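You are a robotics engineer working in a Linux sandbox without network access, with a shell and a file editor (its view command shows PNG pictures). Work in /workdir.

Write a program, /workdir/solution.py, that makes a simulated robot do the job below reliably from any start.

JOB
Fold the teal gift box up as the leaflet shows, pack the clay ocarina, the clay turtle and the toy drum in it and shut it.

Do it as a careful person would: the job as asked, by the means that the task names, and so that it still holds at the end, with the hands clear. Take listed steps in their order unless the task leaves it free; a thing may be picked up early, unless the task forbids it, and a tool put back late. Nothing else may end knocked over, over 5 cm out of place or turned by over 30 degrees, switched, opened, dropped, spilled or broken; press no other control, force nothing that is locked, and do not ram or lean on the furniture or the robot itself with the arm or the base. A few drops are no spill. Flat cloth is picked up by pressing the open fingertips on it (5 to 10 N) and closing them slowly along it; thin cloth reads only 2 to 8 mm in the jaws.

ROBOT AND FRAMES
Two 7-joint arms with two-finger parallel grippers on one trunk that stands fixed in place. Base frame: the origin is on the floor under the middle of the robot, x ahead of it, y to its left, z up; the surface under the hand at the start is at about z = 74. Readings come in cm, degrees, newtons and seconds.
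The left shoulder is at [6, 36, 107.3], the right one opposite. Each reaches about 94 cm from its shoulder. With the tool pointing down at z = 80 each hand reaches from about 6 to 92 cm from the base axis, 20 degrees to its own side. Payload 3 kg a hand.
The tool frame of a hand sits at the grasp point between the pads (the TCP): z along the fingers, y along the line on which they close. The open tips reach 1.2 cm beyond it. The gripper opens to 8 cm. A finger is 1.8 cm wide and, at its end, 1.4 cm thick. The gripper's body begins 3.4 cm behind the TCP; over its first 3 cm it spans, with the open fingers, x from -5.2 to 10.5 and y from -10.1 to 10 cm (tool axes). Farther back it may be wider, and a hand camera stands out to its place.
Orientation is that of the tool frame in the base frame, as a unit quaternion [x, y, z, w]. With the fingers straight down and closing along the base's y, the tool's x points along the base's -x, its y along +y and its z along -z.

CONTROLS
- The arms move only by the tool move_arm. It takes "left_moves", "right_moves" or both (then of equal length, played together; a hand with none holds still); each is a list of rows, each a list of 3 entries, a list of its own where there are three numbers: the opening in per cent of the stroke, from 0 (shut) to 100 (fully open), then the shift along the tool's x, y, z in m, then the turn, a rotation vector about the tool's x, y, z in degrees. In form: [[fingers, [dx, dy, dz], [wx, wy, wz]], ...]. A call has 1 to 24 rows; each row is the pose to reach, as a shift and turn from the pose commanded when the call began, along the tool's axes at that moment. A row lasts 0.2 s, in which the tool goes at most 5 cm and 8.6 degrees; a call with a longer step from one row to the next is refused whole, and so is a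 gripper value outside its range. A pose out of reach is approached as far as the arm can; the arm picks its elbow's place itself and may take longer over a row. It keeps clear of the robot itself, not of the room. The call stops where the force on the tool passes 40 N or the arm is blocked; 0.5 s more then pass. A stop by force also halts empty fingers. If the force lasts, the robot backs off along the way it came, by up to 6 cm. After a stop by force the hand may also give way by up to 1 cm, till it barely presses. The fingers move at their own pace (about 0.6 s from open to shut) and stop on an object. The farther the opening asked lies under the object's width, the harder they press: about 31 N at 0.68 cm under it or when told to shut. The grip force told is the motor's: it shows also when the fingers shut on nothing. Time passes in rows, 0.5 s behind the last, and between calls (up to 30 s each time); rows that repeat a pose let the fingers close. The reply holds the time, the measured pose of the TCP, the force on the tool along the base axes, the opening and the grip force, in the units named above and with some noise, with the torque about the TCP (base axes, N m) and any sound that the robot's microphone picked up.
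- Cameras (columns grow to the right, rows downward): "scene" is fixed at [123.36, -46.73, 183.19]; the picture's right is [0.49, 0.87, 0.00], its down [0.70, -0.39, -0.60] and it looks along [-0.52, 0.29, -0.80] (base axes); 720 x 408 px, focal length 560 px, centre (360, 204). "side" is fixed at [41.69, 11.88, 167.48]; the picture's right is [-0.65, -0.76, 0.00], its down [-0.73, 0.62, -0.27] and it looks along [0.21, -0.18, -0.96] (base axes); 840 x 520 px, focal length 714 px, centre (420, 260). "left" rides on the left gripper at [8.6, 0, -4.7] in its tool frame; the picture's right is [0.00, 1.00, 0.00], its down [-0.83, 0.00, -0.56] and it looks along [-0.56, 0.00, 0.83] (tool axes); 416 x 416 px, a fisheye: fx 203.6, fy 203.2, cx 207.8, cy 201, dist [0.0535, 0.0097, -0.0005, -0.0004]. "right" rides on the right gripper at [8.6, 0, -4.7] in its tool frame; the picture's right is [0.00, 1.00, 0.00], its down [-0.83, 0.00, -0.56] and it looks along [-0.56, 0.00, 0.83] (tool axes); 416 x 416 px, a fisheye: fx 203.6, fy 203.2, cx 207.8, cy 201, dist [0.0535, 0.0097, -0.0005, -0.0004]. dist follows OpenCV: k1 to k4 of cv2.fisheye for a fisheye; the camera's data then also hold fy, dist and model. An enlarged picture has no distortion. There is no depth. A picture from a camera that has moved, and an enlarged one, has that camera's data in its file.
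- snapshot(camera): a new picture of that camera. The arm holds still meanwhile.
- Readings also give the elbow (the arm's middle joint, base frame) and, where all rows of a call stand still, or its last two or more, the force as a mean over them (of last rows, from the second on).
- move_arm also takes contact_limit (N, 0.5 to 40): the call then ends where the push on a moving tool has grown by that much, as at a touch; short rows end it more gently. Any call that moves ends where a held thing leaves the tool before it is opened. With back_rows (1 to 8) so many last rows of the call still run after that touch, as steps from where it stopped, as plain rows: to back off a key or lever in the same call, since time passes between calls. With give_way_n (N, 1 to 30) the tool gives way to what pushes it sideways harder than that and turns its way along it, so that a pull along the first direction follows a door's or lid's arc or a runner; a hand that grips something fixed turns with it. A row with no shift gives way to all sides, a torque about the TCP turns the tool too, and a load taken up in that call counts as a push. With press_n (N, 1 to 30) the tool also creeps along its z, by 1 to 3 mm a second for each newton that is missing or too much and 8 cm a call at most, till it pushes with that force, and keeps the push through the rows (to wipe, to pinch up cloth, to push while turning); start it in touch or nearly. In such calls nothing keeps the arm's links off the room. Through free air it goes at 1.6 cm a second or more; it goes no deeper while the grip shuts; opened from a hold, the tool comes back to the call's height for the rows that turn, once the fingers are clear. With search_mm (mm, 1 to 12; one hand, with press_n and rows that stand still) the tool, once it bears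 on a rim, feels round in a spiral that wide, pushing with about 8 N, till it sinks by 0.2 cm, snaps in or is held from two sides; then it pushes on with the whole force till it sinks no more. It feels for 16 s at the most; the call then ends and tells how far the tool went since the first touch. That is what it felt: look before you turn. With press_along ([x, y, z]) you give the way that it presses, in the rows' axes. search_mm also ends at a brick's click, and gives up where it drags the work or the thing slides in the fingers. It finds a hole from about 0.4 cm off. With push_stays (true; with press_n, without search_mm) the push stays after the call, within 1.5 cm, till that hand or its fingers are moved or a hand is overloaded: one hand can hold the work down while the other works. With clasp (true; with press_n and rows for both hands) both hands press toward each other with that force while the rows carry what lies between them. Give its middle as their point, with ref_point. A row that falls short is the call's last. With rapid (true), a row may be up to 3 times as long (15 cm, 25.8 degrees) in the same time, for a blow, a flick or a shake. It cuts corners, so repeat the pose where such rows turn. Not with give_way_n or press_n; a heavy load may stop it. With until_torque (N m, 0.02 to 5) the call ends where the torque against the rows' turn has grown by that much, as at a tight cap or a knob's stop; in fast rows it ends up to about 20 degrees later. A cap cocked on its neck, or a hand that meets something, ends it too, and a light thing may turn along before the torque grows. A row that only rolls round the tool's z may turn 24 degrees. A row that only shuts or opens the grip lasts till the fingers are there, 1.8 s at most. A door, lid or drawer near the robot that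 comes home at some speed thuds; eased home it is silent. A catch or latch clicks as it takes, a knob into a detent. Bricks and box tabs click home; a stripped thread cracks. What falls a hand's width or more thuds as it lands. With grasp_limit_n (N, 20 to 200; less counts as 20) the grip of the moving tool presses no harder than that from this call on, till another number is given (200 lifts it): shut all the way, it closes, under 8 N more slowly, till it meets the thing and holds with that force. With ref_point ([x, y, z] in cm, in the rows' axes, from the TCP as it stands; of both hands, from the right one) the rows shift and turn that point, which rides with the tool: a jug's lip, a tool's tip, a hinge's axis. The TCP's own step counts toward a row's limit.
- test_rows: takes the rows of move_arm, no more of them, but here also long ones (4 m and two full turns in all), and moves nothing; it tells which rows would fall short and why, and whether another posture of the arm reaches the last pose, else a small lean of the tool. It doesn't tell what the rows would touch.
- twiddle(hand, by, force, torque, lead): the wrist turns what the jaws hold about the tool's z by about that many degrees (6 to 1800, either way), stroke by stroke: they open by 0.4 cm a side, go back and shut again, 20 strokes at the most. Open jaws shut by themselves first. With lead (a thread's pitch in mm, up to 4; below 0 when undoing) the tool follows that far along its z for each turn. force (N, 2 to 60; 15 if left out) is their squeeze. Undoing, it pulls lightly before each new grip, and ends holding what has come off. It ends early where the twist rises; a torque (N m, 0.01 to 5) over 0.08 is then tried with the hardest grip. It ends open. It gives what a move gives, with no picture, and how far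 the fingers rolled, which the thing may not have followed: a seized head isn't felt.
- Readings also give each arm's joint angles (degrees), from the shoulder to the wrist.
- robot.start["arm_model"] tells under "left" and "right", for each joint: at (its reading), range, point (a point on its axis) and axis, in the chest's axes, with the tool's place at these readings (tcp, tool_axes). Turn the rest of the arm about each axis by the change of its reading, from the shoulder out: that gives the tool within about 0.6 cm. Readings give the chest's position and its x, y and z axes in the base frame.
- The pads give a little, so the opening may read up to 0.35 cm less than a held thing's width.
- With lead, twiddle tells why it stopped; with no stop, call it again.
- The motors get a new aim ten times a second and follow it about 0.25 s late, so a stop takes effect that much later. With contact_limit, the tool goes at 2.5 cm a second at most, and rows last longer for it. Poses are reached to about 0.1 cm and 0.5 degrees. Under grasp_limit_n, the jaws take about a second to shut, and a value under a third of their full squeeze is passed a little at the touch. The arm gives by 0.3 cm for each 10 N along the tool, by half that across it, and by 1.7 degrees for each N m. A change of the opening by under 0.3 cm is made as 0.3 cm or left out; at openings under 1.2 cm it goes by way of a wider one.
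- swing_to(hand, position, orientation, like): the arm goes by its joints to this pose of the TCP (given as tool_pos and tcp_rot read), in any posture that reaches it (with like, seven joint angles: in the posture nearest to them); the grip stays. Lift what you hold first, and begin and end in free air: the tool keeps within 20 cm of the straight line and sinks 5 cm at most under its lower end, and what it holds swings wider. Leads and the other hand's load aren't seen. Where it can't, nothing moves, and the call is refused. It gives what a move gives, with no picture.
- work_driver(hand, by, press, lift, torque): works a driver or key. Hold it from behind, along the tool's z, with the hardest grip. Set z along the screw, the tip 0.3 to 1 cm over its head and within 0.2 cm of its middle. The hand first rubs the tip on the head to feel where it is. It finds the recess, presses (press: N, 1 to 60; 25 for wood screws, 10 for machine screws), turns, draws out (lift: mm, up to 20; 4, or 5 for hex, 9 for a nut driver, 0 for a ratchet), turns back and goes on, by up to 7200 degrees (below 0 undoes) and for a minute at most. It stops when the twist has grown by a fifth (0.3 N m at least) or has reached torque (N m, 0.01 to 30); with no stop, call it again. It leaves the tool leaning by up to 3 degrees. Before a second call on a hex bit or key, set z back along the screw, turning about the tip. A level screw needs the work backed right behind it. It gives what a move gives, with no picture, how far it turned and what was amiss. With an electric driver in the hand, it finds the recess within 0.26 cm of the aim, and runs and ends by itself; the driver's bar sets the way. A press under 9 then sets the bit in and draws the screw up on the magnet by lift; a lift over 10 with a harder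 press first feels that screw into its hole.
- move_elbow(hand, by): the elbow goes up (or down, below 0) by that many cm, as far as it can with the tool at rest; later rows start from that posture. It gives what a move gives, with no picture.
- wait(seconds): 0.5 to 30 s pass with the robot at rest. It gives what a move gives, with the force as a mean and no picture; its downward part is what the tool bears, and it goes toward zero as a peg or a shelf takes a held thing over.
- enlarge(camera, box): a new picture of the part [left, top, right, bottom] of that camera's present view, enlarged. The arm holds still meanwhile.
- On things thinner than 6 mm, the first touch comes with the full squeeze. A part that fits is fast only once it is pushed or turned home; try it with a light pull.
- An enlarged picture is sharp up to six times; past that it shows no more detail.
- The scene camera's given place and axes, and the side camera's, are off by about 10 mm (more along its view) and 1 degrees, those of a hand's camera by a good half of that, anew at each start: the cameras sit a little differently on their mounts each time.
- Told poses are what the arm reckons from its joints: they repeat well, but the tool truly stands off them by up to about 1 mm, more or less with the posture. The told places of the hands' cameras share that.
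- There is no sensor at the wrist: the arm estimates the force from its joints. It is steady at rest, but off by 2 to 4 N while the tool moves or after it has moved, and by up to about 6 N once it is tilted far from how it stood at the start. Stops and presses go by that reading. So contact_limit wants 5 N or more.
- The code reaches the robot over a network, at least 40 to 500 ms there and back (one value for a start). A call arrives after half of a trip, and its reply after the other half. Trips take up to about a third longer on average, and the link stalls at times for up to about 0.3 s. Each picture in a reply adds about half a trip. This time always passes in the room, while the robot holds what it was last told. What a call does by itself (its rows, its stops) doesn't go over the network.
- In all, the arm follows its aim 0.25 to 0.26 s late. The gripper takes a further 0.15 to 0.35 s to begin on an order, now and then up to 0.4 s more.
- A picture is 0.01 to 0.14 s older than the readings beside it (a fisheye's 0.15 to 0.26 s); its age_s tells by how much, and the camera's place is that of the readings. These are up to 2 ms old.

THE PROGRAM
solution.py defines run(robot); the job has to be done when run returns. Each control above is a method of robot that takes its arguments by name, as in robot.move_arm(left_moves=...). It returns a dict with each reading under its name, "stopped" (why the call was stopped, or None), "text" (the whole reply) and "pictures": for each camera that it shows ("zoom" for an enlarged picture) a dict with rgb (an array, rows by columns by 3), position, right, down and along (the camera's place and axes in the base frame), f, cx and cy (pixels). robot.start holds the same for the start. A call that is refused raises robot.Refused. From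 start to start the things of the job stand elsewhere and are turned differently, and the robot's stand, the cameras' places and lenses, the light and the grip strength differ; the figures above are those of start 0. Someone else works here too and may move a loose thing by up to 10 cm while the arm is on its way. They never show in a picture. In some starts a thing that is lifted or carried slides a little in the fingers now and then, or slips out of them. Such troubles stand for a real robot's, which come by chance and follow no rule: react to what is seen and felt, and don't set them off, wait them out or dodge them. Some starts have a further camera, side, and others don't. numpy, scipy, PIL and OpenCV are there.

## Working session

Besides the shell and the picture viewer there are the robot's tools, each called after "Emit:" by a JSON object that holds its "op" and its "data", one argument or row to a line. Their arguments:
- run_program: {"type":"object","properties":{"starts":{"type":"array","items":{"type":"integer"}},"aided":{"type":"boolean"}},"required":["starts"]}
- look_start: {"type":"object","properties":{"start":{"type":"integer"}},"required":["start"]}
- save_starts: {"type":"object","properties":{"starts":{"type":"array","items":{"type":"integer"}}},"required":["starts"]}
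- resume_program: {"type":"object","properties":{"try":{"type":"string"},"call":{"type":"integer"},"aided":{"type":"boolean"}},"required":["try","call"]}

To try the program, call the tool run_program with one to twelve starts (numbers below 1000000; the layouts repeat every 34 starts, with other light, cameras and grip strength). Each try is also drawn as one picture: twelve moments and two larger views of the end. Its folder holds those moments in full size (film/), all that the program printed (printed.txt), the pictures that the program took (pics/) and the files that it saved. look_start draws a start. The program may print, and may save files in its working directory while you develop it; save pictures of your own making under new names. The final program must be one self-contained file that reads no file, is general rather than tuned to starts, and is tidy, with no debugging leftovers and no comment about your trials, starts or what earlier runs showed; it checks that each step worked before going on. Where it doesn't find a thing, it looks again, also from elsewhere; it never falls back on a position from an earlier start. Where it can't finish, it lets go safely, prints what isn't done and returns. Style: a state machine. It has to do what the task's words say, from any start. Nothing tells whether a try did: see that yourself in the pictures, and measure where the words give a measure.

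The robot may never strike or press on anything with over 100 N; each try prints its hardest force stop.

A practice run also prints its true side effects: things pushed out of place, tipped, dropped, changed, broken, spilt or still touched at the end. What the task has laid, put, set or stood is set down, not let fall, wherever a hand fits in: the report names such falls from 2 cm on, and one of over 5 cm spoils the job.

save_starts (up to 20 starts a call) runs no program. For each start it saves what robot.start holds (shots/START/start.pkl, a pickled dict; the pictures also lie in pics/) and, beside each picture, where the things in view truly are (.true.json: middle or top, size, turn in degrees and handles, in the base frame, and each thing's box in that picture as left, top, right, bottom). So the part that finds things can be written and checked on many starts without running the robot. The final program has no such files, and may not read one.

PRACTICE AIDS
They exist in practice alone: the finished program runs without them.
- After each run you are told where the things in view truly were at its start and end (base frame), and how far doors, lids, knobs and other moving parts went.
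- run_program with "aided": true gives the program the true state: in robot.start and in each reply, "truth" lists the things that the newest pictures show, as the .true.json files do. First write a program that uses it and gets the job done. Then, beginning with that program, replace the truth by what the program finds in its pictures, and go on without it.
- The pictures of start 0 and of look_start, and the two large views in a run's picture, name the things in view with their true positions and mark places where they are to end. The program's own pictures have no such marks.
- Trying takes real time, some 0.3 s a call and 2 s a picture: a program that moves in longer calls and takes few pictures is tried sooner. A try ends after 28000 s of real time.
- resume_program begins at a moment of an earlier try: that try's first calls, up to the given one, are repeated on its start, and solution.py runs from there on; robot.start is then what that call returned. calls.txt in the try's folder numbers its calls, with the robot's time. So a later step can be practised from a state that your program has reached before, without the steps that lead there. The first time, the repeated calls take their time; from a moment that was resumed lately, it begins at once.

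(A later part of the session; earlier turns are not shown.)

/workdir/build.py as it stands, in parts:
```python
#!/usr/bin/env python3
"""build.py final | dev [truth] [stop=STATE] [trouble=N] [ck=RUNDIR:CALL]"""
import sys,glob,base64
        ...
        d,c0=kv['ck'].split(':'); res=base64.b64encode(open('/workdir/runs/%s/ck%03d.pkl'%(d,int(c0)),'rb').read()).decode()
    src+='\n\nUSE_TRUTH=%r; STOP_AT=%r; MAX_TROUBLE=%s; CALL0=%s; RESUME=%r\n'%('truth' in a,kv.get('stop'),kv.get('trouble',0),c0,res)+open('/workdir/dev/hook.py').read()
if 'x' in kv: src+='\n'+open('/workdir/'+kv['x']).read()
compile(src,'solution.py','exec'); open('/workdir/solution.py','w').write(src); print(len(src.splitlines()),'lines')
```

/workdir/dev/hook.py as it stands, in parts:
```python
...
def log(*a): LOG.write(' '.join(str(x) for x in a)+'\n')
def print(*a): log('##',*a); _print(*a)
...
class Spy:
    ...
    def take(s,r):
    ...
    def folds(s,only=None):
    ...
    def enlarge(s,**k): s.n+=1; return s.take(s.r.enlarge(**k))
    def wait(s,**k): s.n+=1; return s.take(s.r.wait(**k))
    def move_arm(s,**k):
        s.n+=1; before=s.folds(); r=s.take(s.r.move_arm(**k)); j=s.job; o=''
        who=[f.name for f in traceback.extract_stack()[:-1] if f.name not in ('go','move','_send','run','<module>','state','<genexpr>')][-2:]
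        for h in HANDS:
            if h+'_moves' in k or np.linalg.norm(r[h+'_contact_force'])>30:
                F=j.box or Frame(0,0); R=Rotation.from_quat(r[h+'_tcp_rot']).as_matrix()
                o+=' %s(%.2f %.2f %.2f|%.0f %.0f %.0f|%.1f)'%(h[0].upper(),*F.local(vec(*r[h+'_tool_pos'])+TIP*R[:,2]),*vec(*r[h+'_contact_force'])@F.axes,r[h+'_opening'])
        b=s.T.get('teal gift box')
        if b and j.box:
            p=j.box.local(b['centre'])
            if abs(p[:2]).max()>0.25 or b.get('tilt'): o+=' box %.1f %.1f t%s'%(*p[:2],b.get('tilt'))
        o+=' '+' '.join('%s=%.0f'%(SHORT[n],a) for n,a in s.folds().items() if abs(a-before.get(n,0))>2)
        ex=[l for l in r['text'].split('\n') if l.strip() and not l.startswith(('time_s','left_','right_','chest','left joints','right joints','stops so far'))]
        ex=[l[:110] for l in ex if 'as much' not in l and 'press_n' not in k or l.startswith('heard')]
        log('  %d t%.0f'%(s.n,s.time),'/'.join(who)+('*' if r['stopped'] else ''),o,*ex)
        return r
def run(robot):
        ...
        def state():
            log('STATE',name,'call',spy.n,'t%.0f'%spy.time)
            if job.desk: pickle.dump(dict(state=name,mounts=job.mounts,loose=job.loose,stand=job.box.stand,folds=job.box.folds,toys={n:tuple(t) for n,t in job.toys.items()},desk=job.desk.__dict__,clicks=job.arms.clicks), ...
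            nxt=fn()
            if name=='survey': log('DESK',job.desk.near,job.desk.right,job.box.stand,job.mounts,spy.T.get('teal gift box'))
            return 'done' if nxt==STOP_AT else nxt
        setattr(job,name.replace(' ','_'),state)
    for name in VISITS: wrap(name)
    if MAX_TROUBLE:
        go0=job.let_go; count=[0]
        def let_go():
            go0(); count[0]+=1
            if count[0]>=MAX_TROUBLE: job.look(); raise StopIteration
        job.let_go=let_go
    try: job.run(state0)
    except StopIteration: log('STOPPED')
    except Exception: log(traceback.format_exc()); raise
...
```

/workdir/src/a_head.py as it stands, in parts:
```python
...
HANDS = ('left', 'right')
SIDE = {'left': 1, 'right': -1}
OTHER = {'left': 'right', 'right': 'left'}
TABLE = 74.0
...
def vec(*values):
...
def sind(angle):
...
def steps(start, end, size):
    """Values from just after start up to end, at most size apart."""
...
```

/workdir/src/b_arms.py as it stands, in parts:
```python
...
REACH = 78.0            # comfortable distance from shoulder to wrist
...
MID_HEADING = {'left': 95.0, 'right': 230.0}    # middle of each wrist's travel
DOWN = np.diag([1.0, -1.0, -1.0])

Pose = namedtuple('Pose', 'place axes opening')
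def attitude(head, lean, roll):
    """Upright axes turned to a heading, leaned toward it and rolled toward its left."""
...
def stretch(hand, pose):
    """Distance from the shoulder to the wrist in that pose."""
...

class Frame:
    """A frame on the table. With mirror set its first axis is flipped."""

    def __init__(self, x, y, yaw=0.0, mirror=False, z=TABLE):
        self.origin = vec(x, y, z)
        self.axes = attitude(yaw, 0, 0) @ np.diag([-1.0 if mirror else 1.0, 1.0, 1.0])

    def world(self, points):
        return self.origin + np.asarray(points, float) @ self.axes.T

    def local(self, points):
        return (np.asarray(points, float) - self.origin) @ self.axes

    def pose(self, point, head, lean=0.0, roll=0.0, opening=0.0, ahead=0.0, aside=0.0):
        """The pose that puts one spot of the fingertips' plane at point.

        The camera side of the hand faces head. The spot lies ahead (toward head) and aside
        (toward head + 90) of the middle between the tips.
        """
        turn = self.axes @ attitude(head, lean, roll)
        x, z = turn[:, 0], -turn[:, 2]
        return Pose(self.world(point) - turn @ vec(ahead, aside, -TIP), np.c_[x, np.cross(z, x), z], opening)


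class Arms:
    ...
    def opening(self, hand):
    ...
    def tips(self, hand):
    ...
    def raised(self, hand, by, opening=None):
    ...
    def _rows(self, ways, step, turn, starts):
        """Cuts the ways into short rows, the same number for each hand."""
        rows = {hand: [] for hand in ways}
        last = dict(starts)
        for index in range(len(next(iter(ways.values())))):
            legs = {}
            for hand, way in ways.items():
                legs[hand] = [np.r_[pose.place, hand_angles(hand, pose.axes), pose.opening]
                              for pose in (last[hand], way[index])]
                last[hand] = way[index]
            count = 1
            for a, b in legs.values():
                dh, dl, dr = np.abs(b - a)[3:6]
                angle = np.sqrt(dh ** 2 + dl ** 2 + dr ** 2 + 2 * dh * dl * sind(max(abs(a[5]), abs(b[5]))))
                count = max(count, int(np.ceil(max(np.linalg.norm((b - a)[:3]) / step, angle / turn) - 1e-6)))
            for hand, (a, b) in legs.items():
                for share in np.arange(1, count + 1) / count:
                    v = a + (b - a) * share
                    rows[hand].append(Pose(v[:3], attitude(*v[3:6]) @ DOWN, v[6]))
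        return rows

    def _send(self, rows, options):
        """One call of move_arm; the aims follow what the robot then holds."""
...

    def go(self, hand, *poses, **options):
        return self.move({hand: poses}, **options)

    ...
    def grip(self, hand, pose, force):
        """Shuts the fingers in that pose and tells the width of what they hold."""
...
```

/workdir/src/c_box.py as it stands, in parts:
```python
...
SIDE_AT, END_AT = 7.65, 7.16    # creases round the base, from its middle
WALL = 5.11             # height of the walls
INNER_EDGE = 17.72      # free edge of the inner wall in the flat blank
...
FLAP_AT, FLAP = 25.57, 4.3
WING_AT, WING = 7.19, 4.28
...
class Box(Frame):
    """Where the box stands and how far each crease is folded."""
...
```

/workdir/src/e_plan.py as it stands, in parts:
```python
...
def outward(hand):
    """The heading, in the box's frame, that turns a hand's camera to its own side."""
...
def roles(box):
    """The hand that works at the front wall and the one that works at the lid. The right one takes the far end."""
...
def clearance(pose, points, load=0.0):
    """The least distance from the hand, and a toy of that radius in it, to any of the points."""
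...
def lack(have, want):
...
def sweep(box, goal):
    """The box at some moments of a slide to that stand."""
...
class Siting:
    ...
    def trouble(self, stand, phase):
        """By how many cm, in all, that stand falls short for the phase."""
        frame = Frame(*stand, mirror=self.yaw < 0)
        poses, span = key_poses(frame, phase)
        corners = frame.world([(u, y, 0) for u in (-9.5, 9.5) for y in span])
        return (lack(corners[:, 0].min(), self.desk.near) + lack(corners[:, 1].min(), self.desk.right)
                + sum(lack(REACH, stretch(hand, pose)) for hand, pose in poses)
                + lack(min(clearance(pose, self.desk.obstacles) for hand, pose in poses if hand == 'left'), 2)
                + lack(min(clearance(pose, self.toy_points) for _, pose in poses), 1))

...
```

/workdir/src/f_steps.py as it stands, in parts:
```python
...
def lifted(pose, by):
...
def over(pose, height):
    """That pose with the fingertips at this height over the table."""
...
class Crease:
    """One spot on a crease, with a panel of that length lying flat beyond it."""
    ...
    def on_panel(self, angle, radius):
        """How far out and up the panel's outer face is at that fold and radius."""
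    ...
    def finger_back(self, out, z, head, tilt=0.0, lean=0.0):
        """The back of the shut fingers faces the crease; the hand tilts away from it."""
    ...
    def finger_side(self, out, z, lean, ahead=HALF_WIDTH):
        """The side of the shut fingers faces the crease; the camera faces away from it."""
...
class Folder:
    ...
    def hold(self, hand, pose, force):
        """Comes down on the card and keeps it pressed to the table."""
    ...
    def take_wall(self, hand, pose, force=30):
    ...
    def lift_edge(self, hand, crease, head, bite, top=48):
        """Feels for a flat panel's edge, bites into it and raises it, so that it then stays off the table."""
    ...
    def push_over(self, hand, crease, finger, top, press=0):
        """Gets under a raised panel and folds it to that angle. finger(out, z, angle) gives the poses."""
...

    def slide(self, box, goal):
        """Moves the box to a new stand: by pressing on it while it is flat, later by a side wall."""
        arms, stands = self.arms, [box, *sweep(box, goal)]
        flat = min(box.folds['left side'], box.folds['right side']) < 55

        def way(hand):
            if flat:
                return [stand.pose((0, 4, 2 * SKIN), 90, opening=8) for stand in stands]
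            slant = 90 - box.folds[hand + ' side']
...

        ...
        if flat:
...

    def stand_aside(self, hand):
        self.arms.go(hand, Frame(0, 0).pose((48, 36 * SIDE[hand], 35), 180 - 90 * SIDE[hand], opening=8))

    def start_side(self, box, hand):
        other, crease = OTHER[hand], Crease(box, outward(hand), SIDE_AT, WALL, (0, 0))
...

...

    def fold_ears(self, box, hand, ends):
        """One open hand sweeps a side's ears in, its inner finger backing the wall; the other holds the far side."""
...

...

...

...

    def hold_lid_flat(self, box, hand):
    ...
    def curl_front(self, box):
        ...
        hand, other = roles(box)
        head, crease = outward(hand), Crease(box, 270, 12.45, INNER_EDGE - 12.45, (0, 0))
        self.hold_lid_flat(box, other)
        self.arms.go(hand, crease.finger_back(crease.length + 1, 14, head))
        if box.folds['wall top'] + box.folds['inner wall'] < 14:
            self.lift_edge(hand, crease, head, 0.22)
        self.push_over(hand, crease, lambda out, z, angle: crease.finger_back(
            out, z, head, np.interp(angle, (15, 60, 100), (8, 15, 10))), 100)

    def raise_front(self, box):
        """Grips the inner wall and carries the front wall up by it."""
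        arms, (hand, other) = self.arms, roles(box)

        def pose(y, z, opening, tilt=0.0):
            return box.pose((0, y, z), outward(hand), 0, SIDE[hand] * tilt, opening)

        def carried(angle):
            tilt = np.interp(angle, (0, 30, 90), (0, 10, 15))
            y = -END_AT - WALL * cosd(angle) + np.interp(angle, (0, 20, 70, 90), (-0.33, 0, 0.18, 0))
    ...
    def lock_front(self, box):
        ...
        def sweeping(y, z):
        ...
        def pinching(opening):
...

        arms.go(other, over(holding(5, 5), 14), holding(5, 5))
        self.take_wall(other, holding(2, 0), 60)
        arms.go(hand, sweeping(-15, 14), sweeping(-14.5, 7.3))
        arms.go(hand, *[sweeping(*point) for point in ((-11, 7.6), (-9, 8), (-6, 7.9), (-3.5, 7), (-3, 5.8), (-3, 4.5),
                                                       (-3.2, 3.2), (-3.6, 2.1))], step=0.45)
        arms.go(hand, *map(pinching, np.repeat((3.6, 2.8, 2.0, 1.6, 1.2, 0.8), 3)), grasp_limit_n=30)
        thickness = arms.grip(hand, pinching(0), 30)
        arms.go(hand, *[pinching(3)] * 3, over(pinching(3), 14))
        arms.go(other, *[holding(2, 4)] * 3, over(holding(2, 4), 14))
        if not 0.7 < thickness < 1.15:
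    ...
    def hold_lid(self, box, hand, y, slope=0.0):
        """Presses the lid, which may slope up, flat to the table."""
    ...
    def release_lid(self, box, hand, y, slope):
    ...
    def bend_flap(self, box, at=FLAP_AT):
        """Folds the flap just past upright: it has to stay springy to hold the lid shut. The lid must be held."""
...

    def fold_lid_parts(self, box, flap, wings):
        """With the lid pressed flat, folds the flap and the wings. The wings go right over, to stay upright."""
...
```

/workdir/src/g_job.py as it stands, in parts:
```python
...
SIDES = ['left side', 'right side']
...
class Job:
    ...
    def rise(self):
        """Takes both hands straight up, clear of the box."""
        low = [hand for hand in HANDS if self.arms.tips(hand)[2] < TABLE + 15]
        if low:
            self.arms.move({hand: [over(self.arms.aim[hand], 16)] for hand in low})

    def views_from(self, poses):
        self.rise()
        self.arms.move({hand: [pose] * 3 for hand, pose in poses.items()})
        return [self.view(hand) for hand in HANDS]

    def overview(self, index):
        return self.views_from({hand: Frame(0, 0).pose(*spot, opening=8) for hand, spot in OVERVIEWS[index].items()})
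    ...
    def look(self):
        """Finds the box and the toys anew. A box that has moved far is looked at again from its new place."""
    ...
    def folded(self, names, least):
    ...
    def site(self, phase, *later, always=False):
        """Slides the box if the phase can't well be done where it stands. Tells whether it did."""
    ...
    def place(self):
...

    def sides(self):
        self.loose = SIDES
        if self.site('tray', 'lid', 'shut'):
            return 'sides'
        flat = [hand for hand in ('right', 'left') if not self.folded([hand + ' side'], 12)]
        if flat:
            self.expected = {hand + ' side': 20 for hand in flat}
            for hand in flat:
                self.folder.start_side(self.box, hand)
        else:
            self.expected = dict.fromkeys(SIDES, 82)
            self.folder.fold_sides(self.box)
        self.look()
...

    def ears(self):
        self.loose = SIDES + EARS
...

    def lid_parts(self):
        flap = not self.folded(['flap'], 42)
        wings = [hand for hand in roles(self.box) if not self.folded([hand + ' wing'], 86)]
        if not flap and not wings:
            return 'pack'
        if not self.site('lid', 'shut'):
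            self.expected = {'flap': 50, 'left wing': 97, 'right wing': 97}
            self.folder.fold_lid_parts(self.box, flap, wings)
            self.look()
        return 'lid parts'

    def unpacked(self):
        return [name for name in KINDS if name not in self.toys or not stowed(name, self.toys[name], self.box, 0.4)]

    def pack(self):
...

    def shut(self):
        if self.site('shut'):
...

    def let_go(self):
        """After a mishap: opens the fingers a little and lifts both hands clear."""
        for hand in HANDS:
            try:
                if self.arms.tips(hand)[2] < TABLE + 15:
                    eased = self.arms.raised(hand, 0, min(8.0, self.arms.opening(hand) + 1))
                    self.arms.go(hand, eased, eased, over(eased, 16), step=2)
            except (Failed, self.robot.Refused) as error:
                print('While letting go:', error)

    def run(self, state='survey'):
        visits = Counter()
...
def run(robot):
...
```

```bash
cd /workdir && cut -c1-250 runs/039_start13/log.txt
```

```text
start t0 ('left', -1, [21.6, -5.8, 5.0, 129.4, 0.6, 56.4, 26.3]) ('right', -1, [12.3, -6.3, 5.4, 137.6, 0.8, 48.7, 17.2])
  1 t4 _run_module_as_main/_run_code  L(15.06 6.00 27.97|2 -2 -1|8.0) R(-15.01 5.98 28.04|1 -0 1|8.0) 
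look t4 ('left', 1, [30.3, 5.6, 13.9, 117.6, -1.8, 57.1, -15.8]) ('right', 0, [8.1, 4.1, -1.5, 119.2, 0.2, 56.8, -112.6])
left 10 t5 ('left', 2, [30.3, 5.7, 13.9, 117.5, -1.8, 57.1, -15.7]) ('right', 0, [8.1, 4.1, -1.5, 119.3, 0.2, 56.8, -112.4])
left -1.5 t7 ('left', 17, [-24.7, 16.6, 72.6, 117.0, -18.7, 59.3, -3.8]) ('right', 0, [8.1, 4.1, -1.5, 119.4, 0.2, 56.7, -112.4])
left 10 t8 ('left', 13, [-20.3, 13.4, 67.3, 117.2, -14.7, 58.5, -6.6]) ('right', 0, [8.1, 4.1, -1.5, 119.3, 0.2, 56.7, -112.4])
left -1.5 t10 ('left', 23, [-28.4, 21.7, 77.9, 116.6, -24.6, 61.1, 0.2]) ('right', 0, [8.1, 4.1, -1.5, 119.4, 0.2, 56.7, -112.4])
left -2 t11 ('left', 32, [-31.2, 29.9, 83.3, 115.8, -33.3, 64.7, 6.0]) ('right', 0, [8.1, 4.1, -1.5, 119.4, 0.2, 56.7, -112.4])
left 10 t12 ('left', 9, [-11.8, 10.0, 57.8, 117.4, -10.1, 57.7, -9.8]) ('right', 0, [8.1, 4.1, -1.5, 119.3, 0.2, 56.7, -112.4])
left -0.7 t14 ('left', 12, [-17.0, 11.8, 63.4, 117.3, -12.6, 58.1, -8.1]) ('right', 0, [8.1, 4.1, -1.5, 119.3, 0.2, 56.7, -112.4])
right 10 t15 ('left', 12, [-16.9, 11.8, 63.4, 117.3, -12.6, 58.1, -8.1]) ('right', 0, [8.1, 4.1, -1.5, 119.3, 0.2, 56.7, -112.4])
right -1.5 t17 ('left', 12, [-16.9, 11.8, 63.4, 117.2, -12.6, 58.2, -8.1]) ('right', -18, [80.8, 17.2, -78.3, 118.8, 19.8, 59.3, -126.3])
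right 10 t18 ('left', 12, [-16.9, 11.8, 63.4, 117.3, -12.6, 58.1, -8.1]) ('right', -14, [77.5, 13.6, -73.9, 119.0, 15.5, 58.3, -123.2])
right -1.5 t20 ('left', 12, [-16.9, 11.8, 63.4, 117.2, -12.6, 58.1, -8.1]) ('right', -22, [82.3, 20.2, -80.6, 118.5, 23.2, 60.3, -128.6])
right -2 t21 ('left', 12, [-16.9, 11.8, 63.4, 117.3, -12.6, 58.1, -8.1]) ('right', -31, [84.4, 28.4, -85.2, 117.7, 32.0, 63.8, -134.6])
right 10 t23 ('left', 12, [-16.9, 11.9, 63.4, 117.2, -12.7, 58.2, -8.0]) ('right', -5, [52.6, 5.9, -46.9, 119.3, 5.2, 56.9, -116.0])
right -0.7 t24 ('left', 12, [-16.9, 11.8, 63.4, 117.2, -12.6, 58.1, -8.1]) ('right', -8, [67.2, 8.6, -62.4, 119.2, 9.2, 57.3, -118.8])
  2 t27 _run_module_as_main/_run_code  L(10.17 -0.03 1.26|2 -1 -1|6.0) R(-10.21 0.06 1.19|1 -1 2|6.0) 
down t27 ('left', 30, [5.2, 47.8, 33.0, 109.6, -45.0, 27.8, 6.7]) ('right', -29, [44.9, 46.0, -34.2, 109.0, 49.3, 44.0, -140.1])
  3 t29 _run_module_as_main/_run_code  L(10.01 0.05 0.35|3 2 8|6.0) R(-10.18 0.01 0.41|2 1 8|6.0) 
{'left': np.float64(-0.09783508592695966), 'right': np.float64(-0.03783508592695739)}
  4 t32 _run_module_as_main/_run_code  L(11.10 -0.76 0.34|-0 3 6|6.0) R(-7.34 7.73 0.42|-2 -5 7|5.9) box 1.5 2.6 t0 
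  5 t34 _run_module_as_main/_run_code  L(11.28 -0.83 2.98|2 -1 -1|6.0) R(-7.22 7.87 3.11|1 -1 -1|6.0) box 1.5 2.6 t0 
RESULT press 8 0.8 (-4, 0, -25) [ -3.    0.1 -19. ]
after t34 ('left', 35, [-3.2, 48.7, 40.8, 110.5, -45.1, 32.6, -21.1]) ('right', -24, [52.4, 33.3, -36.1, 129.4, 55.4, 32.7, -122.5])
  6 t35 _run_module_as_main/_run_code  L(10.16 -0.00 1.34|2 2 0|6.0) R(-10.25 -0.04 1.35|1 -0 2|6.0) 
down t35 ('left', 34, [-0.1, 49.4, 37.2, 109.9, -45.1, 30.0, -14.7]) ('right', -26, [49.1, 38.3, -34.0, 123.7, 55.8, 34.7, -128.3])
  7 t38 _run_module_as_main/_run_code  L(10.12 0.04 0.35|5 3 7|6.0) R(-10.23 -0.06 0.41|-1 2 8|6.0) 
{'left': np.float64(-0.09783508592695966), 'right': np.float64(-0.03783508592695739)}
  8 t40 _run_module_as_main/_run_code  L(9.85 2.40 0.37|5 -1 5|6.0) R(-9.86 -2.67 0.40|-0 1 9|5.9) 
  9 t41 _run_module_as_main/_run_code  L(9.87 2.57 3.06|0 0 0|6.0) R(-9.76 -2.58 3.11|1 -0 -1|6.0) 
RESULT pos 8 0.8 (0, 0, 15) [ 0.1 -0.1 10. ]
after t41 ('left', 28, [4.4, 43.1, 34.0, 115.1, -42.8, 26.7, 2.9]) ('right', -26, [47.6, 38.5, -34.4, 118.6, 48.4, 39.8, -136.6])
  10 t43 _run_module_as_main/_run_code  L(10.23 0.00 1.25|1 -1 -1|6.0) R(-10.25 -0.02 1.33|1 -1 1|6.0) 
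down t43 ('left', 29, [4.6, 46.2, 33.0, 112.9, -43.6, 26.2, -2.8]) ('right', -26, [46.4, 39.8, -32.7, 119.4, 51.5, 37.4, -134.8])
  11 t46 _run_module_as_main/_run_code  L(10.00 0.04 0.36|3 2 10|6.0) R(-10.21 0.00 0.41|-1 2 7|6.0) 
{'left': np.float64(-0.08783508592696876), 'right': np.float64(-0.03783508592695739)}
  12 t50 _run_module_as_main/_run_code  L(9.76 -2.52 0.36|5 5 10|6.0) R(-9.89 2.55 0.42|-1 -3 6|6.0) 
  13 t52 _run_module_as_main/_run_code  L(9.93 -2.70 2.87|1 0 -0|6.0) R(-9.81 2.69 3.13|1 -2 0|6.0) 
RESULT pos 8 0.3 (0, 0, -15) [  0.2  -0.1 -12. ]
after t52 ('left', 34, [-1.2, 48.4, 38.6, 109.0, -42.4, 32.2, -22.5]) ('right', -25, [51.2, 34.6, -35.8, 126.9, 54.1, 33.9, -122.6])
  14 t53 _run_module_as_main/_run_code  L(10.25 0.00 1.31|1 0 -2|6.0) R(-10.16 -0.09 1.30|1 -1 1|6.0) 
down t53 ('left', 33, [1.0, 49.5, 36.2, 108.7, -42.7, 30.4, -18.9]) ('right', -26, [48.4, 37.8, -33.3, 124.1, 55.4, 33.8, -126.3])
  15 t56 _run_module_as_main/_run_code  L(10.12 0.02 0.34|6 2 13|6.0) R(-10.15 -0.06 0.39|-1 5 14|6.0) 
{'left': np.float64(-0.10783508592696478), 'right': np.float64(-0.05783508592696762)}
  16 t58 _run_module_as_main/_run_code  L(9.31 -4.72 0.35|3 7 16|6.0) R(-10.82 -4.93 0.40|1 4 12|6.0) box -0.8 -4.0 t0 
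  17 t60 _run_module_as_main/_run_code  L(9.48 -4.91 2.67|3 1 -1|6.0) R(-10.81 -4.95 2.86|0 -1 1|6.0) box -0.7 -4.1 t0 
RESULT pos 14 0.8 (5, 0, 0) [ 4.2 -0.1 -1. ]
after t60 ('left', 35, [0.7, 52.7, 37.1, 99.7, -39.4, 36.1, -25.2]) ('right', -28, [46.1, 41.2, -34.8, 115.2, 51.3, 39.5, -122.4])
  18 t61 _run_module_as_main/_run_code  L(10.18 -0.02 1.35|1 1 0|6.0) R(-10.17 -0.03 1.33|0 -1 1|6.0) 
down t61 ('left', 34, [1.6, 53.5, 35.9, 100.2, -39.9, 34.4, -25.3]) ('right', -28, [45.5, 42.1, -33.5, 116.2, 53.5, 38.0, -123.6])
  19 t62 _run_module_as_main/_run_code*  L(10.09 0.03 0.42|-0 -0 -1|6.0) R(-10.17 -0.03 0.43|0 -1 0|6.0) 
{'left': np.float64(-0.027835085926966485), 'right': np.float64(-0.01783508592696137)}
  20 t65 _run_module_as_main/_run_code  L(10.62 4.51 0.37|1 -8 16|5.9) R(-9.56 4.69 0.40|-1 -6 13|5.9) box 0.4 4.0 t0 
  21 t66 _run_module_as_main/_run_code  L(10.70 4.99 2.51|3 -0 -2|6.0) R(-9.49 5.05 2.80|1 -1 1|6.0) box 0.4 4.2 t0 
RESULT press 14 0.8 (-5, 0, 0) [-4.2 -0.1  0. ]
after t66 ('left', 31, [1.6, 47.1, 36.1, 110.4, -40.3, 30.0, -20.4]) ('right', -23, [48.5, 33.9, -33.2, 127.2, 52.7, 33.1, -123.9])
  22 t68 _run_module_as_main/_run_code  L(10.15 -0.03 1.31|2 1 -0|6.0) R(-10.16 -0.06 1.37|0 -0 1|6.0) 
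down t68 ('left', 32, [2.5, 49.2, 34.9, 108.1, -40.6, 30.0, -21.2]) ('right', -25, [46.9, 37.1, -32.1, 124.5, 54.7, 33.4, -125.5])
  23 t69 _run_module_as_main/_run_code*  L(10.16 -0.00 0.39|2 0 0|6.0) R(-10.22 -0.03 0.44|1 0 1|6.0) 
{'left': np.float64(-0.05783508592696762), 'right': np.float64(-0.007835085926956253)}
  24 t71 _run_module_as_main/_run_code  L(9.37 -4.87 0.37|5 5 13|6.0) R(-10.70 -4.90 0.40|2 5 12|6.0) box -0.7 -3.7 t0 
  25 t72 _run_module_as_main/_run_code  L(9.46 -4.93 2.77|1 0 -2|6.0) R(-10.69 -4.98 2.90|1 -1 1|6.0) box -0.7 -3.7 t0 
RESULT press 14 1.6 (5, 0, 0) [ 3.8 -0.2  0. ]
after t72 ('left', 33, [2.1, 52.3, 35.8, 99.2, -37.5, 35.7, -27.1]) ('right', -26, [43.7, 40.0, -32.5, 115.7, 49.3, 38.6, -120.9])
```

```bash
cd /workdir && sed -n '/STATE front wall call 128/,/STATE back wall call 186/p' runs/037_start26/log.txt | grep -E "lift_edge|push_over|lock_front|grip|press|raise_front  R" | cut -c1-170; grep -E "wt|iw" runs/020_start2/log.txt | head -30 | cut -c1-220
```

```text
  132 t272 hold/press  L(2.42 16.56 0.54|6 2 22|5.0) 
  134 t276 curl_front/lift_edge  R(0.12 -19.94 1.44|1 0 -0|0.0) 
  135 t277 lift_edge/touch  R(0.08 -19.74 0.02|1 1 1|0.0) 
  136 t279 lift_edge/touch*  R(0.02 -19.13 0.02|0 -1 0|0.0) 
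  137 t280 curl_front/lift_edge  R(-0.00 -19.12 0.12|-1 -5 -2|0.0) 
  138 t284 curl_front/lift_edge  R(-0.02 -17.61 3.86|-1 -8 1|0.0) fw=5 wt=23 iw=15
  139 t286 curl_front/lift_edge  R(0.03 -20.06 1.97|2 2 0|0.0) fw=-0 wt=7 iw=2
  140 t287 curl_front/push_over  R(-0.01 -18.97 0.66|1 -4 -0|0.0) 
  141 t292 curl_front/push_over  R(0.01 -13.42 4.14|1 -4 1|0.0) fw=3 wt=67 iw=27
  142 t294 curl_front/push_over  R(0.05 -17.20 2.59|1 1 0|0.0) wt=34 iw=12
  143 t295 curl_front/push_over  R(-0.02 -17.23 8.56|0 -1 -1|0.0) wt=32
  151 t308 hold/press  L(2.40 16.60 0.56|4 3 22|5.0) 
  152 t312 front_wall/raise_front  R(0.05 -13.87 2.07|2 1 -0|8.0) 
  153 t317 front_wall/raise_front  R(0.03 -12.73 2.30|0 -2 1|1.0) fw=6 wt=56 iw=19
  154 t318 take_wall/grip  R(0.04 -12.57 2.39|1 -2 1|0.3) wt=60 iw=23
  155 t323 front_wall/raise_front  R(-0.07 -8.07 7.15|2 -2 1|0.3) box -0.2 0.0 t1 rfe=85 fw=74 wt=23 iw=5
  156 t325 front_wall/raise_front  R(-0.05 -6.92 7.44|-0 -2 1|0.3) box -0.2 0.0 t2 rfe=88 lfe=88 fw=86 wt=16 iw=2
  157 t329 front_wall/raise_front  R(0.08 -11.02 13.95|1 1 -0|8.0) lfe=84 fw=41 wt=29 iw=9
  162 t338 inner_wall/lock_front  L(7.82 4.07 3.32|0 0 0|5.0) 
  163 t340 take_wall/grip  L(7.62 4.07 3.38|0 1 2|0.3) ls=88
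  164 t343 inner_wall/lock_front  R(-2.81 -18.06 7.20|1 1 -0|4.6) 
  165 t348 inner_wall/lock_front  R(-2.95 -7.93 7.30|-0 -2 1|4.6) rfe=98 lfe=89 fw=87 wt=49 iw=17
  166 t352 inner_wall/lock_front  R(-2.87 -6.99 2.15|2 1 2|4.6) rs=90 rfe=92 fw=90 wt=93 iw=58
  167 t357 inner_wall/lock_front  R(-3.01 -6.87 2.10|-1 -2 0|0.9) box -0.0 -0.1 t1 wt=73 iw=107
  168 t359 lock_front/grip  R(-3.00 -6.87 2.07|-0 -3 -1|0.9) box -0.0 0.0 t1 
  169 t361 inner_wall/lock_front  R(-2.98 -6.91 13.93|1 0 -1|3.0) box -0.1 0.0 t1 iw=104
  170 t363 inner_wall/lock_front  L(7.74 4.05 14.02|1 -1 0|4.0) 
  177 t377 click_tabs/press  R(-3.94 -6.82 5.48|-1 4 15|0.0) box -0.1 -0.1 t1 
  181 t383 click_tabs/press  R(4.06 -6.83 5.47|-0 3 14|0.0) box -0.1 -0.1 t1 
a36 t200 L(2.39 16.46 0.58|1 5 23|5.0) R(-0.11 -18.38 3.06|-1 -8 1|0.0) box 56.3 -3.9 74.2 91.0 0 fw=5 iw=12 lbe=83 lfe=84 rbe=83 rlw=1 wt=13
a66 t202 L(2.39 16.46 0.58|1 4 22|5.0) R(0.04 -15.75 3.67|1 -3 2|0.0) box 56.3 -3.9 74.2 91.0 0 fw=2 iw=28 lfe=84 rbe=83 rfe=85 rlw=1 wt=37
a99 t205 L(2.38 16.46 0.58|0 4 22|5.0) R(0.07 -13.50 3.71|-1 -4 3|0.0) box 56.3 -3.9 74.2 91.0 0 iw=28 lfe=84 rbe=83 rfe=85 rlw=1 wt=68
free t207 L(2.38 16.46 0.57|1 4 22|5.0) R(-0.04 -18.19 8.91|1 -1 1|0.0) box 56.3 -3.9 74.2 91.0 0 fw=1 iw=13 lbe=83 rbe=83 rfe=85 rlw=1 wt=32
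straddle t209 L(2.38 16.45 0.58|0 6 22|5.0) R(0.07 -13.84 2.36|1 0 1|8.0) box 56.3 -3.9 74.2 91.0 0 fw=1 iw=13 lfe=84 rbe=83 rfe=85 rlw=1 wt=32
closing t214 L(2.38 16.45 0.58|0 6 22|5.0) R(0.08 -13.09 2.36|1 -2 1|1.0) box 56.3 -3.9 74.2 91.0 0 fw=4 iw=20 lfe=84 rbe=83 rfe=85 rlw=1 wt=52
grip 29 t215 L(2.35 16.39 0.55|0 4 21|5.0) R(0.14 -12.72 2.33|0 2 1|0.3) box 56.4 -3.9 74.2 91.0 0 fw=3 iw=28 lfe=84 rbe=83 rfe=85 rlw=1 wt=58
c15 t217 L(2.33 16.39 0.55|-0 4 21|5.0) R(0.09 -12.36 3.74|2 -3 -0|0.3) box 56.4 -4.0 74.5 91.0 3 bw=2 fw=9 iw=25 lfe=84 rbe=83 rfe=85 rlw=1 wt=59
c30 t218 L(2.33 16.39 0.55|-0 4 21|5.0) R(0.06 -11.73 5.08|1 -7 0|0.3) box 56.3 -4.0 74.7 91.0 4 bw=4 fw=19 iw=18 lfe=84 rbe=83 rfe=85 rlw=1 wt=60
c60 t221 L(2.33 16.39 0.55|-0 4 21|5.0) R(0.06 -9.49 6.84|3 -5 -1|0.3) box 56.4 -4.0 74.3 91.0 1 bw=1 fw=58 iw=10 lfe=84 rbe=83 rfe=85 rlw=1 wt=34
c87 t224 L(2.33 16.39 0.55|-0 4 21|5.0) R(0.08 -7.22 7.42|1 -5 0|0.3) box 56.4 -4.0 74.3 91.0 1 bw=1 fw=83 iw=4 lfe=88 rbe=83 rfe=88 rlw=1 rs=75 wt=18
released t227 L(2.32 16.39 0.55|-0 4 22|5.0) R(0.15 -11.28 13.00|-0 -1 0|8.0) box 56.4 -4.0 74.2 91.0 0 fw=40 iw=12 lbe=83 rbe=83 rfe=85 rlw=1 wt=31
up t229 L(2.43 16.45 8.65|-2 -2 1|5.0) R(0.10 -18.27 12.94|0 1 1|5.5) box 56.3 -3.9 74.2 91.0 0 fw=40 iw=12 lbe=83 rbe=83 rfe=85 rlw=1 wt=31
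```

```bash
cd /workdir && python3 - <<'EOF'
def sub(path, old, new):
    s=open(path).read(); assert s.count(old)==1,(path,s.count(old),old[:60]); open(path,'w').write(s.replace(old,new))
B='src/b_arms.py'; F='src/f_steps.py'; G='src/g_job.py'; E='src/e_plan.py'
# guarded descents
sub(B,'''            for hand, (a, b) in legs.items():
                for share in np.arange(1, count + 1) / count:
                    v = a + (b - a) * share
                    rows[hand].append(Pose(v[:3], attitude(*v[3:6]) @ DOWN, v[6]))
        return rows
''','''            share = 0.0
            while share < 1 - 1e-6:
                share = min(1.0, share + 1 / count,
                            *[share + safe_drop(a[2] + (b[2] - a[2]) * share) / (a[2] - b[2])
                              for a, b in legs.values() if b[2] < a[2]])
                for hand, (a, b) in legs.items():
                    v = a + (b - a) * share
                    rows[hand].append(Pose(v[:3], attitude(*v[3:6]) @ DOWN, v[6]))
        return rows
''')
sub(B,'''class Frame:
''','''def safe_drop(z):
    """How far the TCP may sink in one row from that height, so that a thing in its way is not struck hard."""
    return max(0.85, (z - TABLE - 8) / 2)


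class Frame:
''')
sub(B,'''    def go(self, hand, *poses, **options):
''','''    def settle(self, hand):
        """Brings an elbow that has wandered back to its place: up, and a little outward of the other arm."""
        angles, aim = vec(*self.reply[hand + '_joint angles']), self.aim[hand]
        off = angles[2] - UPPER_ARM_ROLL[hand]
        if abs(off) > 12:
            angles[[0, 2, 4]] += off * SIDE[hand] * -ROLL_SENSE[hand], -off, -angles[4]
            self.reply = self.robot.swing_to(hand=hand, position=aim.place.tolist(), like=angles.tolist(),
                                             orientation=Rotation.from_matrix(aim.axes).as_quat().tolist())

    def go(self, hand, *poses, **options):
''')
s=open(B).read().replace("angles[[0, 2, 4]] += off * SIDE[hand] * -ROLL_SENSE[hand], -off, -angles[4]","angles[[0, 2, 4]] += off, -off, -angles[4]")
s=s.replace("DOWN = np.diag","UPPER_ARM_ROLL = {'left': 15.0, 'right': 22.0}  # third joint, for an elbow that stands up and a little out\nDOWN = np.diag")
open(B,'w').write(s)
# slide
s=open(F).read()
a=s.index('    def slide(self'); b=s.index('    def stand_aside')
s=s[:a]+'''    def drag(self, box, goal):
        """Moves the flat blank to a new stand under the fingertips, which slip by about a fifth of the way."""
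        arms = self.arms
        stands = [Box(*box.stand + share * (goal - box.stand)) for share in np.linspace(-0.12, 1.12, 5)]
        ways = {hand: [stand.pose((10.2 * SIDE[hand], 0, 0.45), outward(hand), 8, 0, 6) for stand in stands]
                for hand in HANDS}
        if max(stretch(hand, pose) for hand in HANDS for pose in ways[hand]) > REACH + 1.5:
            way = [stand.pose((0, 0, 0.45), outward('right'), 8, 0, 6) for stand in stands]
            ways = {'right': way}
            self.stand_aside('left')
        arms.move({hand: [over(way[0], 12), lifted(way[0], 0.6)] for hand, way in ways.items()})
        arms.move({hand: [lifted(way[0], -0.9)] for hand, way in ways.items()}, step=0.3, contact_limit=5)
        arms.move({hand: [arms.aim[hand]] * 5 for hand in ways}, press_n=9)
        arms.move({hand: [lifted(pose, arms.aim[hand].place[2] - pose.place[2]) for pose in way[1:]]
                   for hand, way in ways.items()}, step=0.6, turn=2, press_n=9)
        arms.move({hand: [arms.raised(hand, 3)] for hand in ways}, step=1)

    def slide(self, box, goal):
        """Moves the box to a new stand by a side wall, if one is up."""
        arms = self.arms

        def way(hand):
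            slant = 90 - box.folds[hand + ' side']
            return [stand.pose((SIDE[hand] * (SIDE_AT + 3 * sind(slant)), 0, 3.1), 90, 0, -SIDE[hand] * slant)
                    for stand in (box, *sweep(box, goal))]

        hands = [hand for hand in HANDS if box.folds[hand + ' side'] > 55]
        if not hands:
            self.drag(box, goal)
            return
        hand = min(hands, key=lambda hand: max(stretch(hand, pose) for pose in way(hand)))
        start, *rest = way(hand)
        self.stand_aside(OTHER[hand])
        arms.go(hand, over(start, 16)._replace(opening=3.5), start._replace(opening=3.5))
        self.take_wall(hand, start)
        arms.go(hand, *rest, step=0.8, turn=2)
        arms.go(hand, *[rest[-1]._replace(opening=3.0)] * 2)

'''+s[b:]
a=s.index('    def start_side(self'); b=s.index('    def fold_ears')
s=s[:a]+'''    def fold_side(self, box, hand):
        """Folds a side far past upright, since it springs back, while the other hand holds the base."""
        other, crease = OTHER[hand], Crease(box, outward(hand), SIDE_AT, WALL, (0, 0))
        holding = box.pose((3.8 * SIDE[other], 0, 0.45), outward(other), 10, 0, 4)
        flat = box.folds[hand + ' side'] < 14
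        ready = crease.finger_back(WALL + 2, 12, 90) if flat else crease.finger_side(WALL + 1, 12, 9)
        self.arms.move({hand: [ready], other: [over(holding, 12)]})
        self.hold(other, holding, 24)
        if flat:
            self.lift_edge(hand, crease, 90, 0.27, 52)
        self.push_over(hand, crease, lambda out, z, _: crease.finger_side(out, z, 9), 138, 30)

    def square_sides(self, box):
        """Pushes both sides fully upright, which lowers their ears out of the inner wall's way."""
        creases = {hand: Crease(box, outward(hand), SIDE_AT, WALL, (0, 2)) for hand in HANDS}

        def way(*points, **options):
            self.arms.move({hand: [crease.finger_side(out, z, 10) for out, z in points]
                            for hand, crease in creases.items()}, **options)

        way((3, 13), (3, 3.6), (0.9, 3.8))
        way((-0.3, 3.8), step=0.15, contact_limit=10)
        way((1.5, 3.8), (2, 13), step=1.5)

'''+s[b:]
old=s[s.index("        head, crease = outward(hand), Crease(box, 270, 12.45"):s.index("    def raise_front")]
s=s.replace(old,'''        head, crease = outward(hand), Crease(box, 270, 12.45, INNER_EDGE - 12.45, (0, 0))

        def at(angle):
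            """The finger rises with the edge: a downward drag would fold the inner wall before the wall top."""
            out, z = crease.on_panel(angle, crease.length)
            lag = np.interp(angle, (10, 25, 60, 100), (0.8, 0.6, 0.2, 0.6))
            return crease.finger_back(out, z - lag, head, np.interp(angle, (10, 45, 100), (10, 22, 15)))

        self.hold_lid_flat(box, other)
        self.arms.go(hand, crease.finger_back(crease.length + 1, 14, head))
        if box.folds['wall top'] + box.folds['inner wall'] < 14:
            self.lift_edge(hand, crease, head, 0.22, 52)
        self.arms.go(hand, *[crease.finger_back(crease.length + 0.8, z, head, 10) for z in (2.2, 0.3)], at(10))
        self.arms.go(hand, *map(at, steps(10, 100, 4)))
        self.arms.go(hand, *map(at, steps(100, 45, 10)))

''')
s=s.replace('''        arms.go(other, over(holding(5, 5), 14), holding(5, 5))
''','''        self.square_sides(box)
        arms.move({other: [over(holding(5, 5), 14)], hand: [sweeping(-15, 14)]})
        arms.go(other, holding(5, 5))
''').replace('''        arms.go(hand, sweeping(-15, 14), sweeping(-14.5, 7.3))
        arms.go(hand, *[sweeping(*point) for point in ((-11, 7.6), (-9, 8), (-6, 7.9), (-3.5, 7), (-3, 5.8), (-3, 4.5),
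                                                       (-3.2, 3.2), (-3.6, 2.1))], step=0.45)
        arms.go(hand, *map(pinching, np.repeat((3.6, 2.8, 2.0, 1.6, 1.2, 0.8), 3)), grasp_limit_n=30)
        thickness = arms.grip(hand, pinching(0), 30)
        arms.go(hand, *[pinching(3)] * 3, over(pinching(3), 14))
''','''        arms.go(hand, sweeping(-14.5, 7.3))
        arms.go(hand, *[sweeping(*point) for point in ((-11, 7.6), (-9, 8), (-6, 7.9), (-3.5, 7))], step=0.45)
        if arms.go(hand, *[sweeping(*point) for point in ((-3, 5.8), (-3, 4.5), (-3.2, 3.2), (-3.6, 2.1))],
                   step=0.3, contact_limit=28):
            thickness = np.inf
            arms.go(hand, sweeping(-3.5, 7.5), sweeping(-9, 8.5), sweeping(-14, 8.5), sweeping(-14, 14), step=1.5)
        else:
            arms.go(hand, *map(pinching, np.repeat((3.6, 2.8, 2.0, 1.6, 1.2, 0.8), 3)), grasp_limit_n=30)
            thickness = arms.grip(hand, pinching(0), 30)
            arms.go(hand, *[pinching(3)] * 3, over(pinching(3), 14))
''')
a=s.index('    def fold_lid_parts(self'); b=s.index('    def shut(self')
s=s[:a]+'''    def fold_lid_parts(self, box, hand, flap, wing):
        """With the lid pressed flat, folds the flap and this hand's wing. A wing goes right over, to stay upright."""
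        slope, y = box.folds['back wall'] + box.folds['lid'], 16.8 if flap else 19
        crease = Crease(box, outward(hand), WING_AT, WING, (0, 20.2))
        self.hold_lid(box, OTHER[hand], y, slope)
        if flap:
            self.bend_flap(box, FLAP_AT - 0.15)
        if wing:
            self.arms.go(hand, crease.finger_side(WING + 2, 12, 9))
            if box.folds[hand + ' wing'] < 14:
                self.lift_edge(hand, crease, 90, 0.27)
            self.push_over(hand, crease, lambda out, z, _: crease.finger_side(out, z, 9), 165, 16)
        self.arms.go(hand, box.pose((18 * SIDE[hand], 14, 16), outward(hand)))
        self.release_lid(box, OTHER[hand], y, slope)

'''+s[b:]
open(F,'w').write(s)

s=open(G).read()
a=s.index('    def sides(self'); b=s.index('    def ears(self')
s=s[:a]+'''    def sides(self):
        self.loose = SIDES
        hands = [hand for hand in ('right', 'left') if not self.folded([hand + ' side'], 73)]
        if not hands:
            return 'ears'
        if not self.site('tray', 'lid', 'shut'):
            self.expected = {hands[0] + ' side': 82}
            self.folder.fold_side(self.box, hands[0])
            self.look()
        return 'sides'

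'''+s[b:]
a=s.index('    def lid_parts(self'); b=s.index('    def unpacked(self')
s=s[:a]+'''    def lid_parts(self):
        other, hand = roles(self.box)
        flap, wing = not self.folded(['flap'], 42), not self.folded([hand + ' wing'], 86)
        if not flap and not wing:
            hand, wing = other, not self.folded([other + ' wing'], 86)
            if not wing:
                return 'pack'
        if not self.site('lid', 'shut'):
            self.expected = {name: angle for name, angle, due in (('flap', 50, flap), (hand + ' wing', 93, wing)) if due}
            self.folder.fold_lid_parts(self.box, hand, flap, wing)
            self.look()
        return 'lid parts'

'''+s[b:]
s=s.replace('''        self.arms.move({hand: [pose] * 3 for hand, pose in poses.items()})
''','''        self.arms.move({hand: [pose] * 3 for hand, pose in poses.items()})
        for hand in HANDS:
            self.arms.settle(hand)
''')
s=s.replace('''        low = [hand for hand in HANDS if self.arms.tips(hand)[2] < TABLE + 15]
        if low:
            self.arms.move({hand: [over(self.arms.aim[hand], 16)] for hand in low})
''','''        low = TABLE + 16 - min(self.arms.tips(hand)[2] for hand in HANDS)
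        if low > 1:
            self.arms.move({hand: [self.arms.raised(hand, np.clip(TABLE + 30 - self.arms.tips(hand)[2], 0, low))]
                            for hand in HANDS})
''')
a=s.index('    def let_go(self'); b=s.index('    def run(self')
s=s[:a]+'''    def let_go(self):
        """After a mishap: opens the fingers a little and lifts both hands clear."""
        arms = self.arms
        try:
            arms.move({hand: [arms.raised(hand, 0.5, min(8.0, arms.opening(hand) + 1))] * 3 for hand in HANDS})
            self.rise()
        except (Failed, self.robot.Refused) as error:
            print('While letting go:', error)

'''+s[b:]
open(G,'w').write(s)
sub(E,"+ lack(min(clearance(pose, self.toy_points) for _, pose in poses), 1))","+ 3 * lack(min(clearance(pose, self.toy_points) for _, pose in poses), 1))")

H='dev/hook.py'
sub(H,"    def wait(s,**k)","    def swing_to(s,**k):\n        s.n+=1; a=s.job.arms.reply[k['hand']+'_joint angles']; r=s.take(s.r.swing_to(**k)); log('  %d t%.0f swing'%(s.n,s.time),k['hand'],a,r[k['hand']+'_joint angles'],r['stopped'] or ''); return r\n    def wait(s,**k)")
sub(H,"        ex=[l[:110] for l in ex","        if 'out of reach' in r['text'] or 'leant' in r['text']: o+=' q %s %s'%(r['left_joint angles'],r['right_joint angles'])\n        ex=[l[:150] for l in ex")
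sub(H,"    if MAX_TROUBLE:","""    if FINE:
        move0=job.arms.move
        def move(ways,step=4.5,turn=8.0,**o):
            if o or not any(f.name in FINE for f in traceback.extract_stack()[-3:]): return move0(ways,step,turn,**o)
            rows=job.arms._rows(ways,step,turn,job.arms.aim); n=len(next(iter(rows.values())))
            for i in range(0,n,3): job.arms._send({h:p[i:i+3] for h,p in rows.items()},o)
            return False
        job.arms.move=move
    if MAX_TROUBLE:""")
sub('build.py',"RESUME=%r\\n'%(","FINE=%r; RESUME=%r\\n'%(")
sub('build.py',"c0,res)","c0,kv.get('fine','').split(',') if 'fine' in kv else None,res)")
EOF
./build.py dev truth ck=037_start2:103 stop=tabs fine=curl_front trouble=1
```

```text
1528 lines
```

Emit:
{"op": "resume_program", "data": {
  "try": "037_start2",
  "call": 103,
  "aided": true
}}

```text
start 2: the program ran to its end; ended at 327 s after 63 calls; force stops 1, the hardest at 40 N; side effects: none; picture: runs/040_start2/film.png
truly, at the start (base frame, cm): teal gift box middle [59.5, -3.9, 74.1], turned 91.0 degrees; clay ocarina middle [64.4, 14.5, 75.1], turned -19.0 degrees; teal gift box inside top [59.3, -3.9, 74.3], turned 91.0 degrees; clay turtle middle [65.9, 21.5, 75.1], turned 170.0 degrees; toy drum middle [43.8, 14.4, 75.1], turned 152.0 degrees; leaflet middle [59.8, 38.0, 87.3], turned 5.0 degrees; teal gift box left back ear middle [50.0, -14.4, 74.1], turned to 0.0 degrees (shut 90.0, open 0.0); teal gift box left side middle [59.7, -14.1, 74.1], turned to -0.0 degrees (shut 90.0, open 0.0); teal gift box back wall middle [49.7, -4.2, 74.1], turned to -0.0 degrees (shut 90.0, open 0.0); teal gift box left lid wing middle [40.5, -13.5, 74.1], turned to 0.0 degrees (shut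 90.0, open 0.0); teal gift box lid middle [40.5, -4.4, 74.1], turned to 0.0 degrees (shut 90.0, open 0.0); teal gift box left front ear middle [69.5, -13.9, 74.1], turned to -0.0 degrees (shut 90.0, open 0.0); teal gift box right back ear middle [49.5, 6.0, 74.1], turned to 0.0 degrees (shut 90.0, open 0.0); teal gift box front wall middle [69.2, -3.7, 74.1], turned to -0.0 degrees (shut 90.0, open 0.0); teal gift box lid flap middle [31.8, -4.6, 74.1], turned to 0.0 degrees (shut 90.0, open 0.0); teal gift box right lid wing middle [40.0, 4.7, 74.1], turned to 0.0 degrees (shut 90.0, open 0.0)
truly, at the end (base frame, cm): teal gift box middle [52.0, -0.9, 74.2], turned 89.0 degrees; clay ocarina middle [64.4, 14.5, 75.1], turned -19.0 degrees; teal gift box inside top [51.8, -0.9, 74.3], turned 89.0 degrees; clay turtle middle [65.9, 21.5, 75.1], turned 170.0 degrees; toy drum middle [43.8, 14.4, 75.1], turned 152.0 degrees; teal gift box left back ear middle [44.8, -5.7, 76.8], turned to 84.3 degrees (shut 90.0, open 0.0); teal gift box right back ear middle [45.0, 4.1, 76.8], turned to 84.7 degrees (shut 90.0, open 0.0); teal gift box left side middle [51.9, -8.6, 76.7], turned to 88.3 degrees (shut 90.0, open 0.0); teal gift box right side middle [52.1, 6.8, 76.7], turned to 88.3 degrees (shut 90.0, open 0.0); teal gift box right lid wing middle [32.9, 8.4, 74.2], turned to 1.3 degrees (shut 90.0, open 0.0); teal gift box left lid wing middle [32.7, -9.8, 74.2], turned to 0.1 degrees (shut 90.0, open 0.0); teal gift box back wall middle [42.3, -0.8, 74.2], turned to 0.0 degrees (shut 90.0, open 0.0); teal gift box wall top middle [58.8, -1.0, 79.4], turned to 69.7 degrees (shut 90.0, open 0.0); teal gift box lid middle [33.1, -0.7, 74.2], turned to -0.0 degrees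 (shut 90.0, open 0.0); teal gift box left front ear middle [58.8, -5.8, 76.8], turned to 89.6 degrees (shut 90.0, open 0.0); teal gift box right front ear middle [58.9, 3.8, 76.8], turned to 89.6 degrees (shut 90.0, open 0.0)
truly, parts that move: teal gift box left back ear turns from 90 (shut) to 0 (open) degrees: 0 at the start, -9.7 to 164.2 on the way, 84.3 at the end; teal gift box left side turns from 90 (shut) to 0 (open) degrees: -0 at the start, -0 to 140.6 on the way, 88.3 at the end; teal gift box back wall turns from 90 (shut) to 0 (open) degrees: -0 at the start, -0.1 to 1.3 on the way, 0 at the end; teal gift box left lid wing turns from 90 (shut) to 0 (open) degrees: 0 at the start, 0 to 0.1 on the way, 0.1 at the end; teal gift box lid turns from 90 (shut) to 0 (open) degrees: 0 at the start, 0 to 0.1 on the way, -0 at the end; teal gift box left front ear turns from 90 (shut) to 0 (open) degrees: -0 at the start, -9.4 to 161.9 on the way, 89.6 at the end; teal gift box right back ear turns from 90 (shut) to 0 (open) degrees: 0 at the start, -24.7 to 163.7 on the way, 84.7 at the end; teal gift box front wall turns from 90 (shut) to 0 (open) degrees: -0 at the start, -0 to 90.6 on the way, 89.8 at the end
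The box is folded, packed and shut.
```

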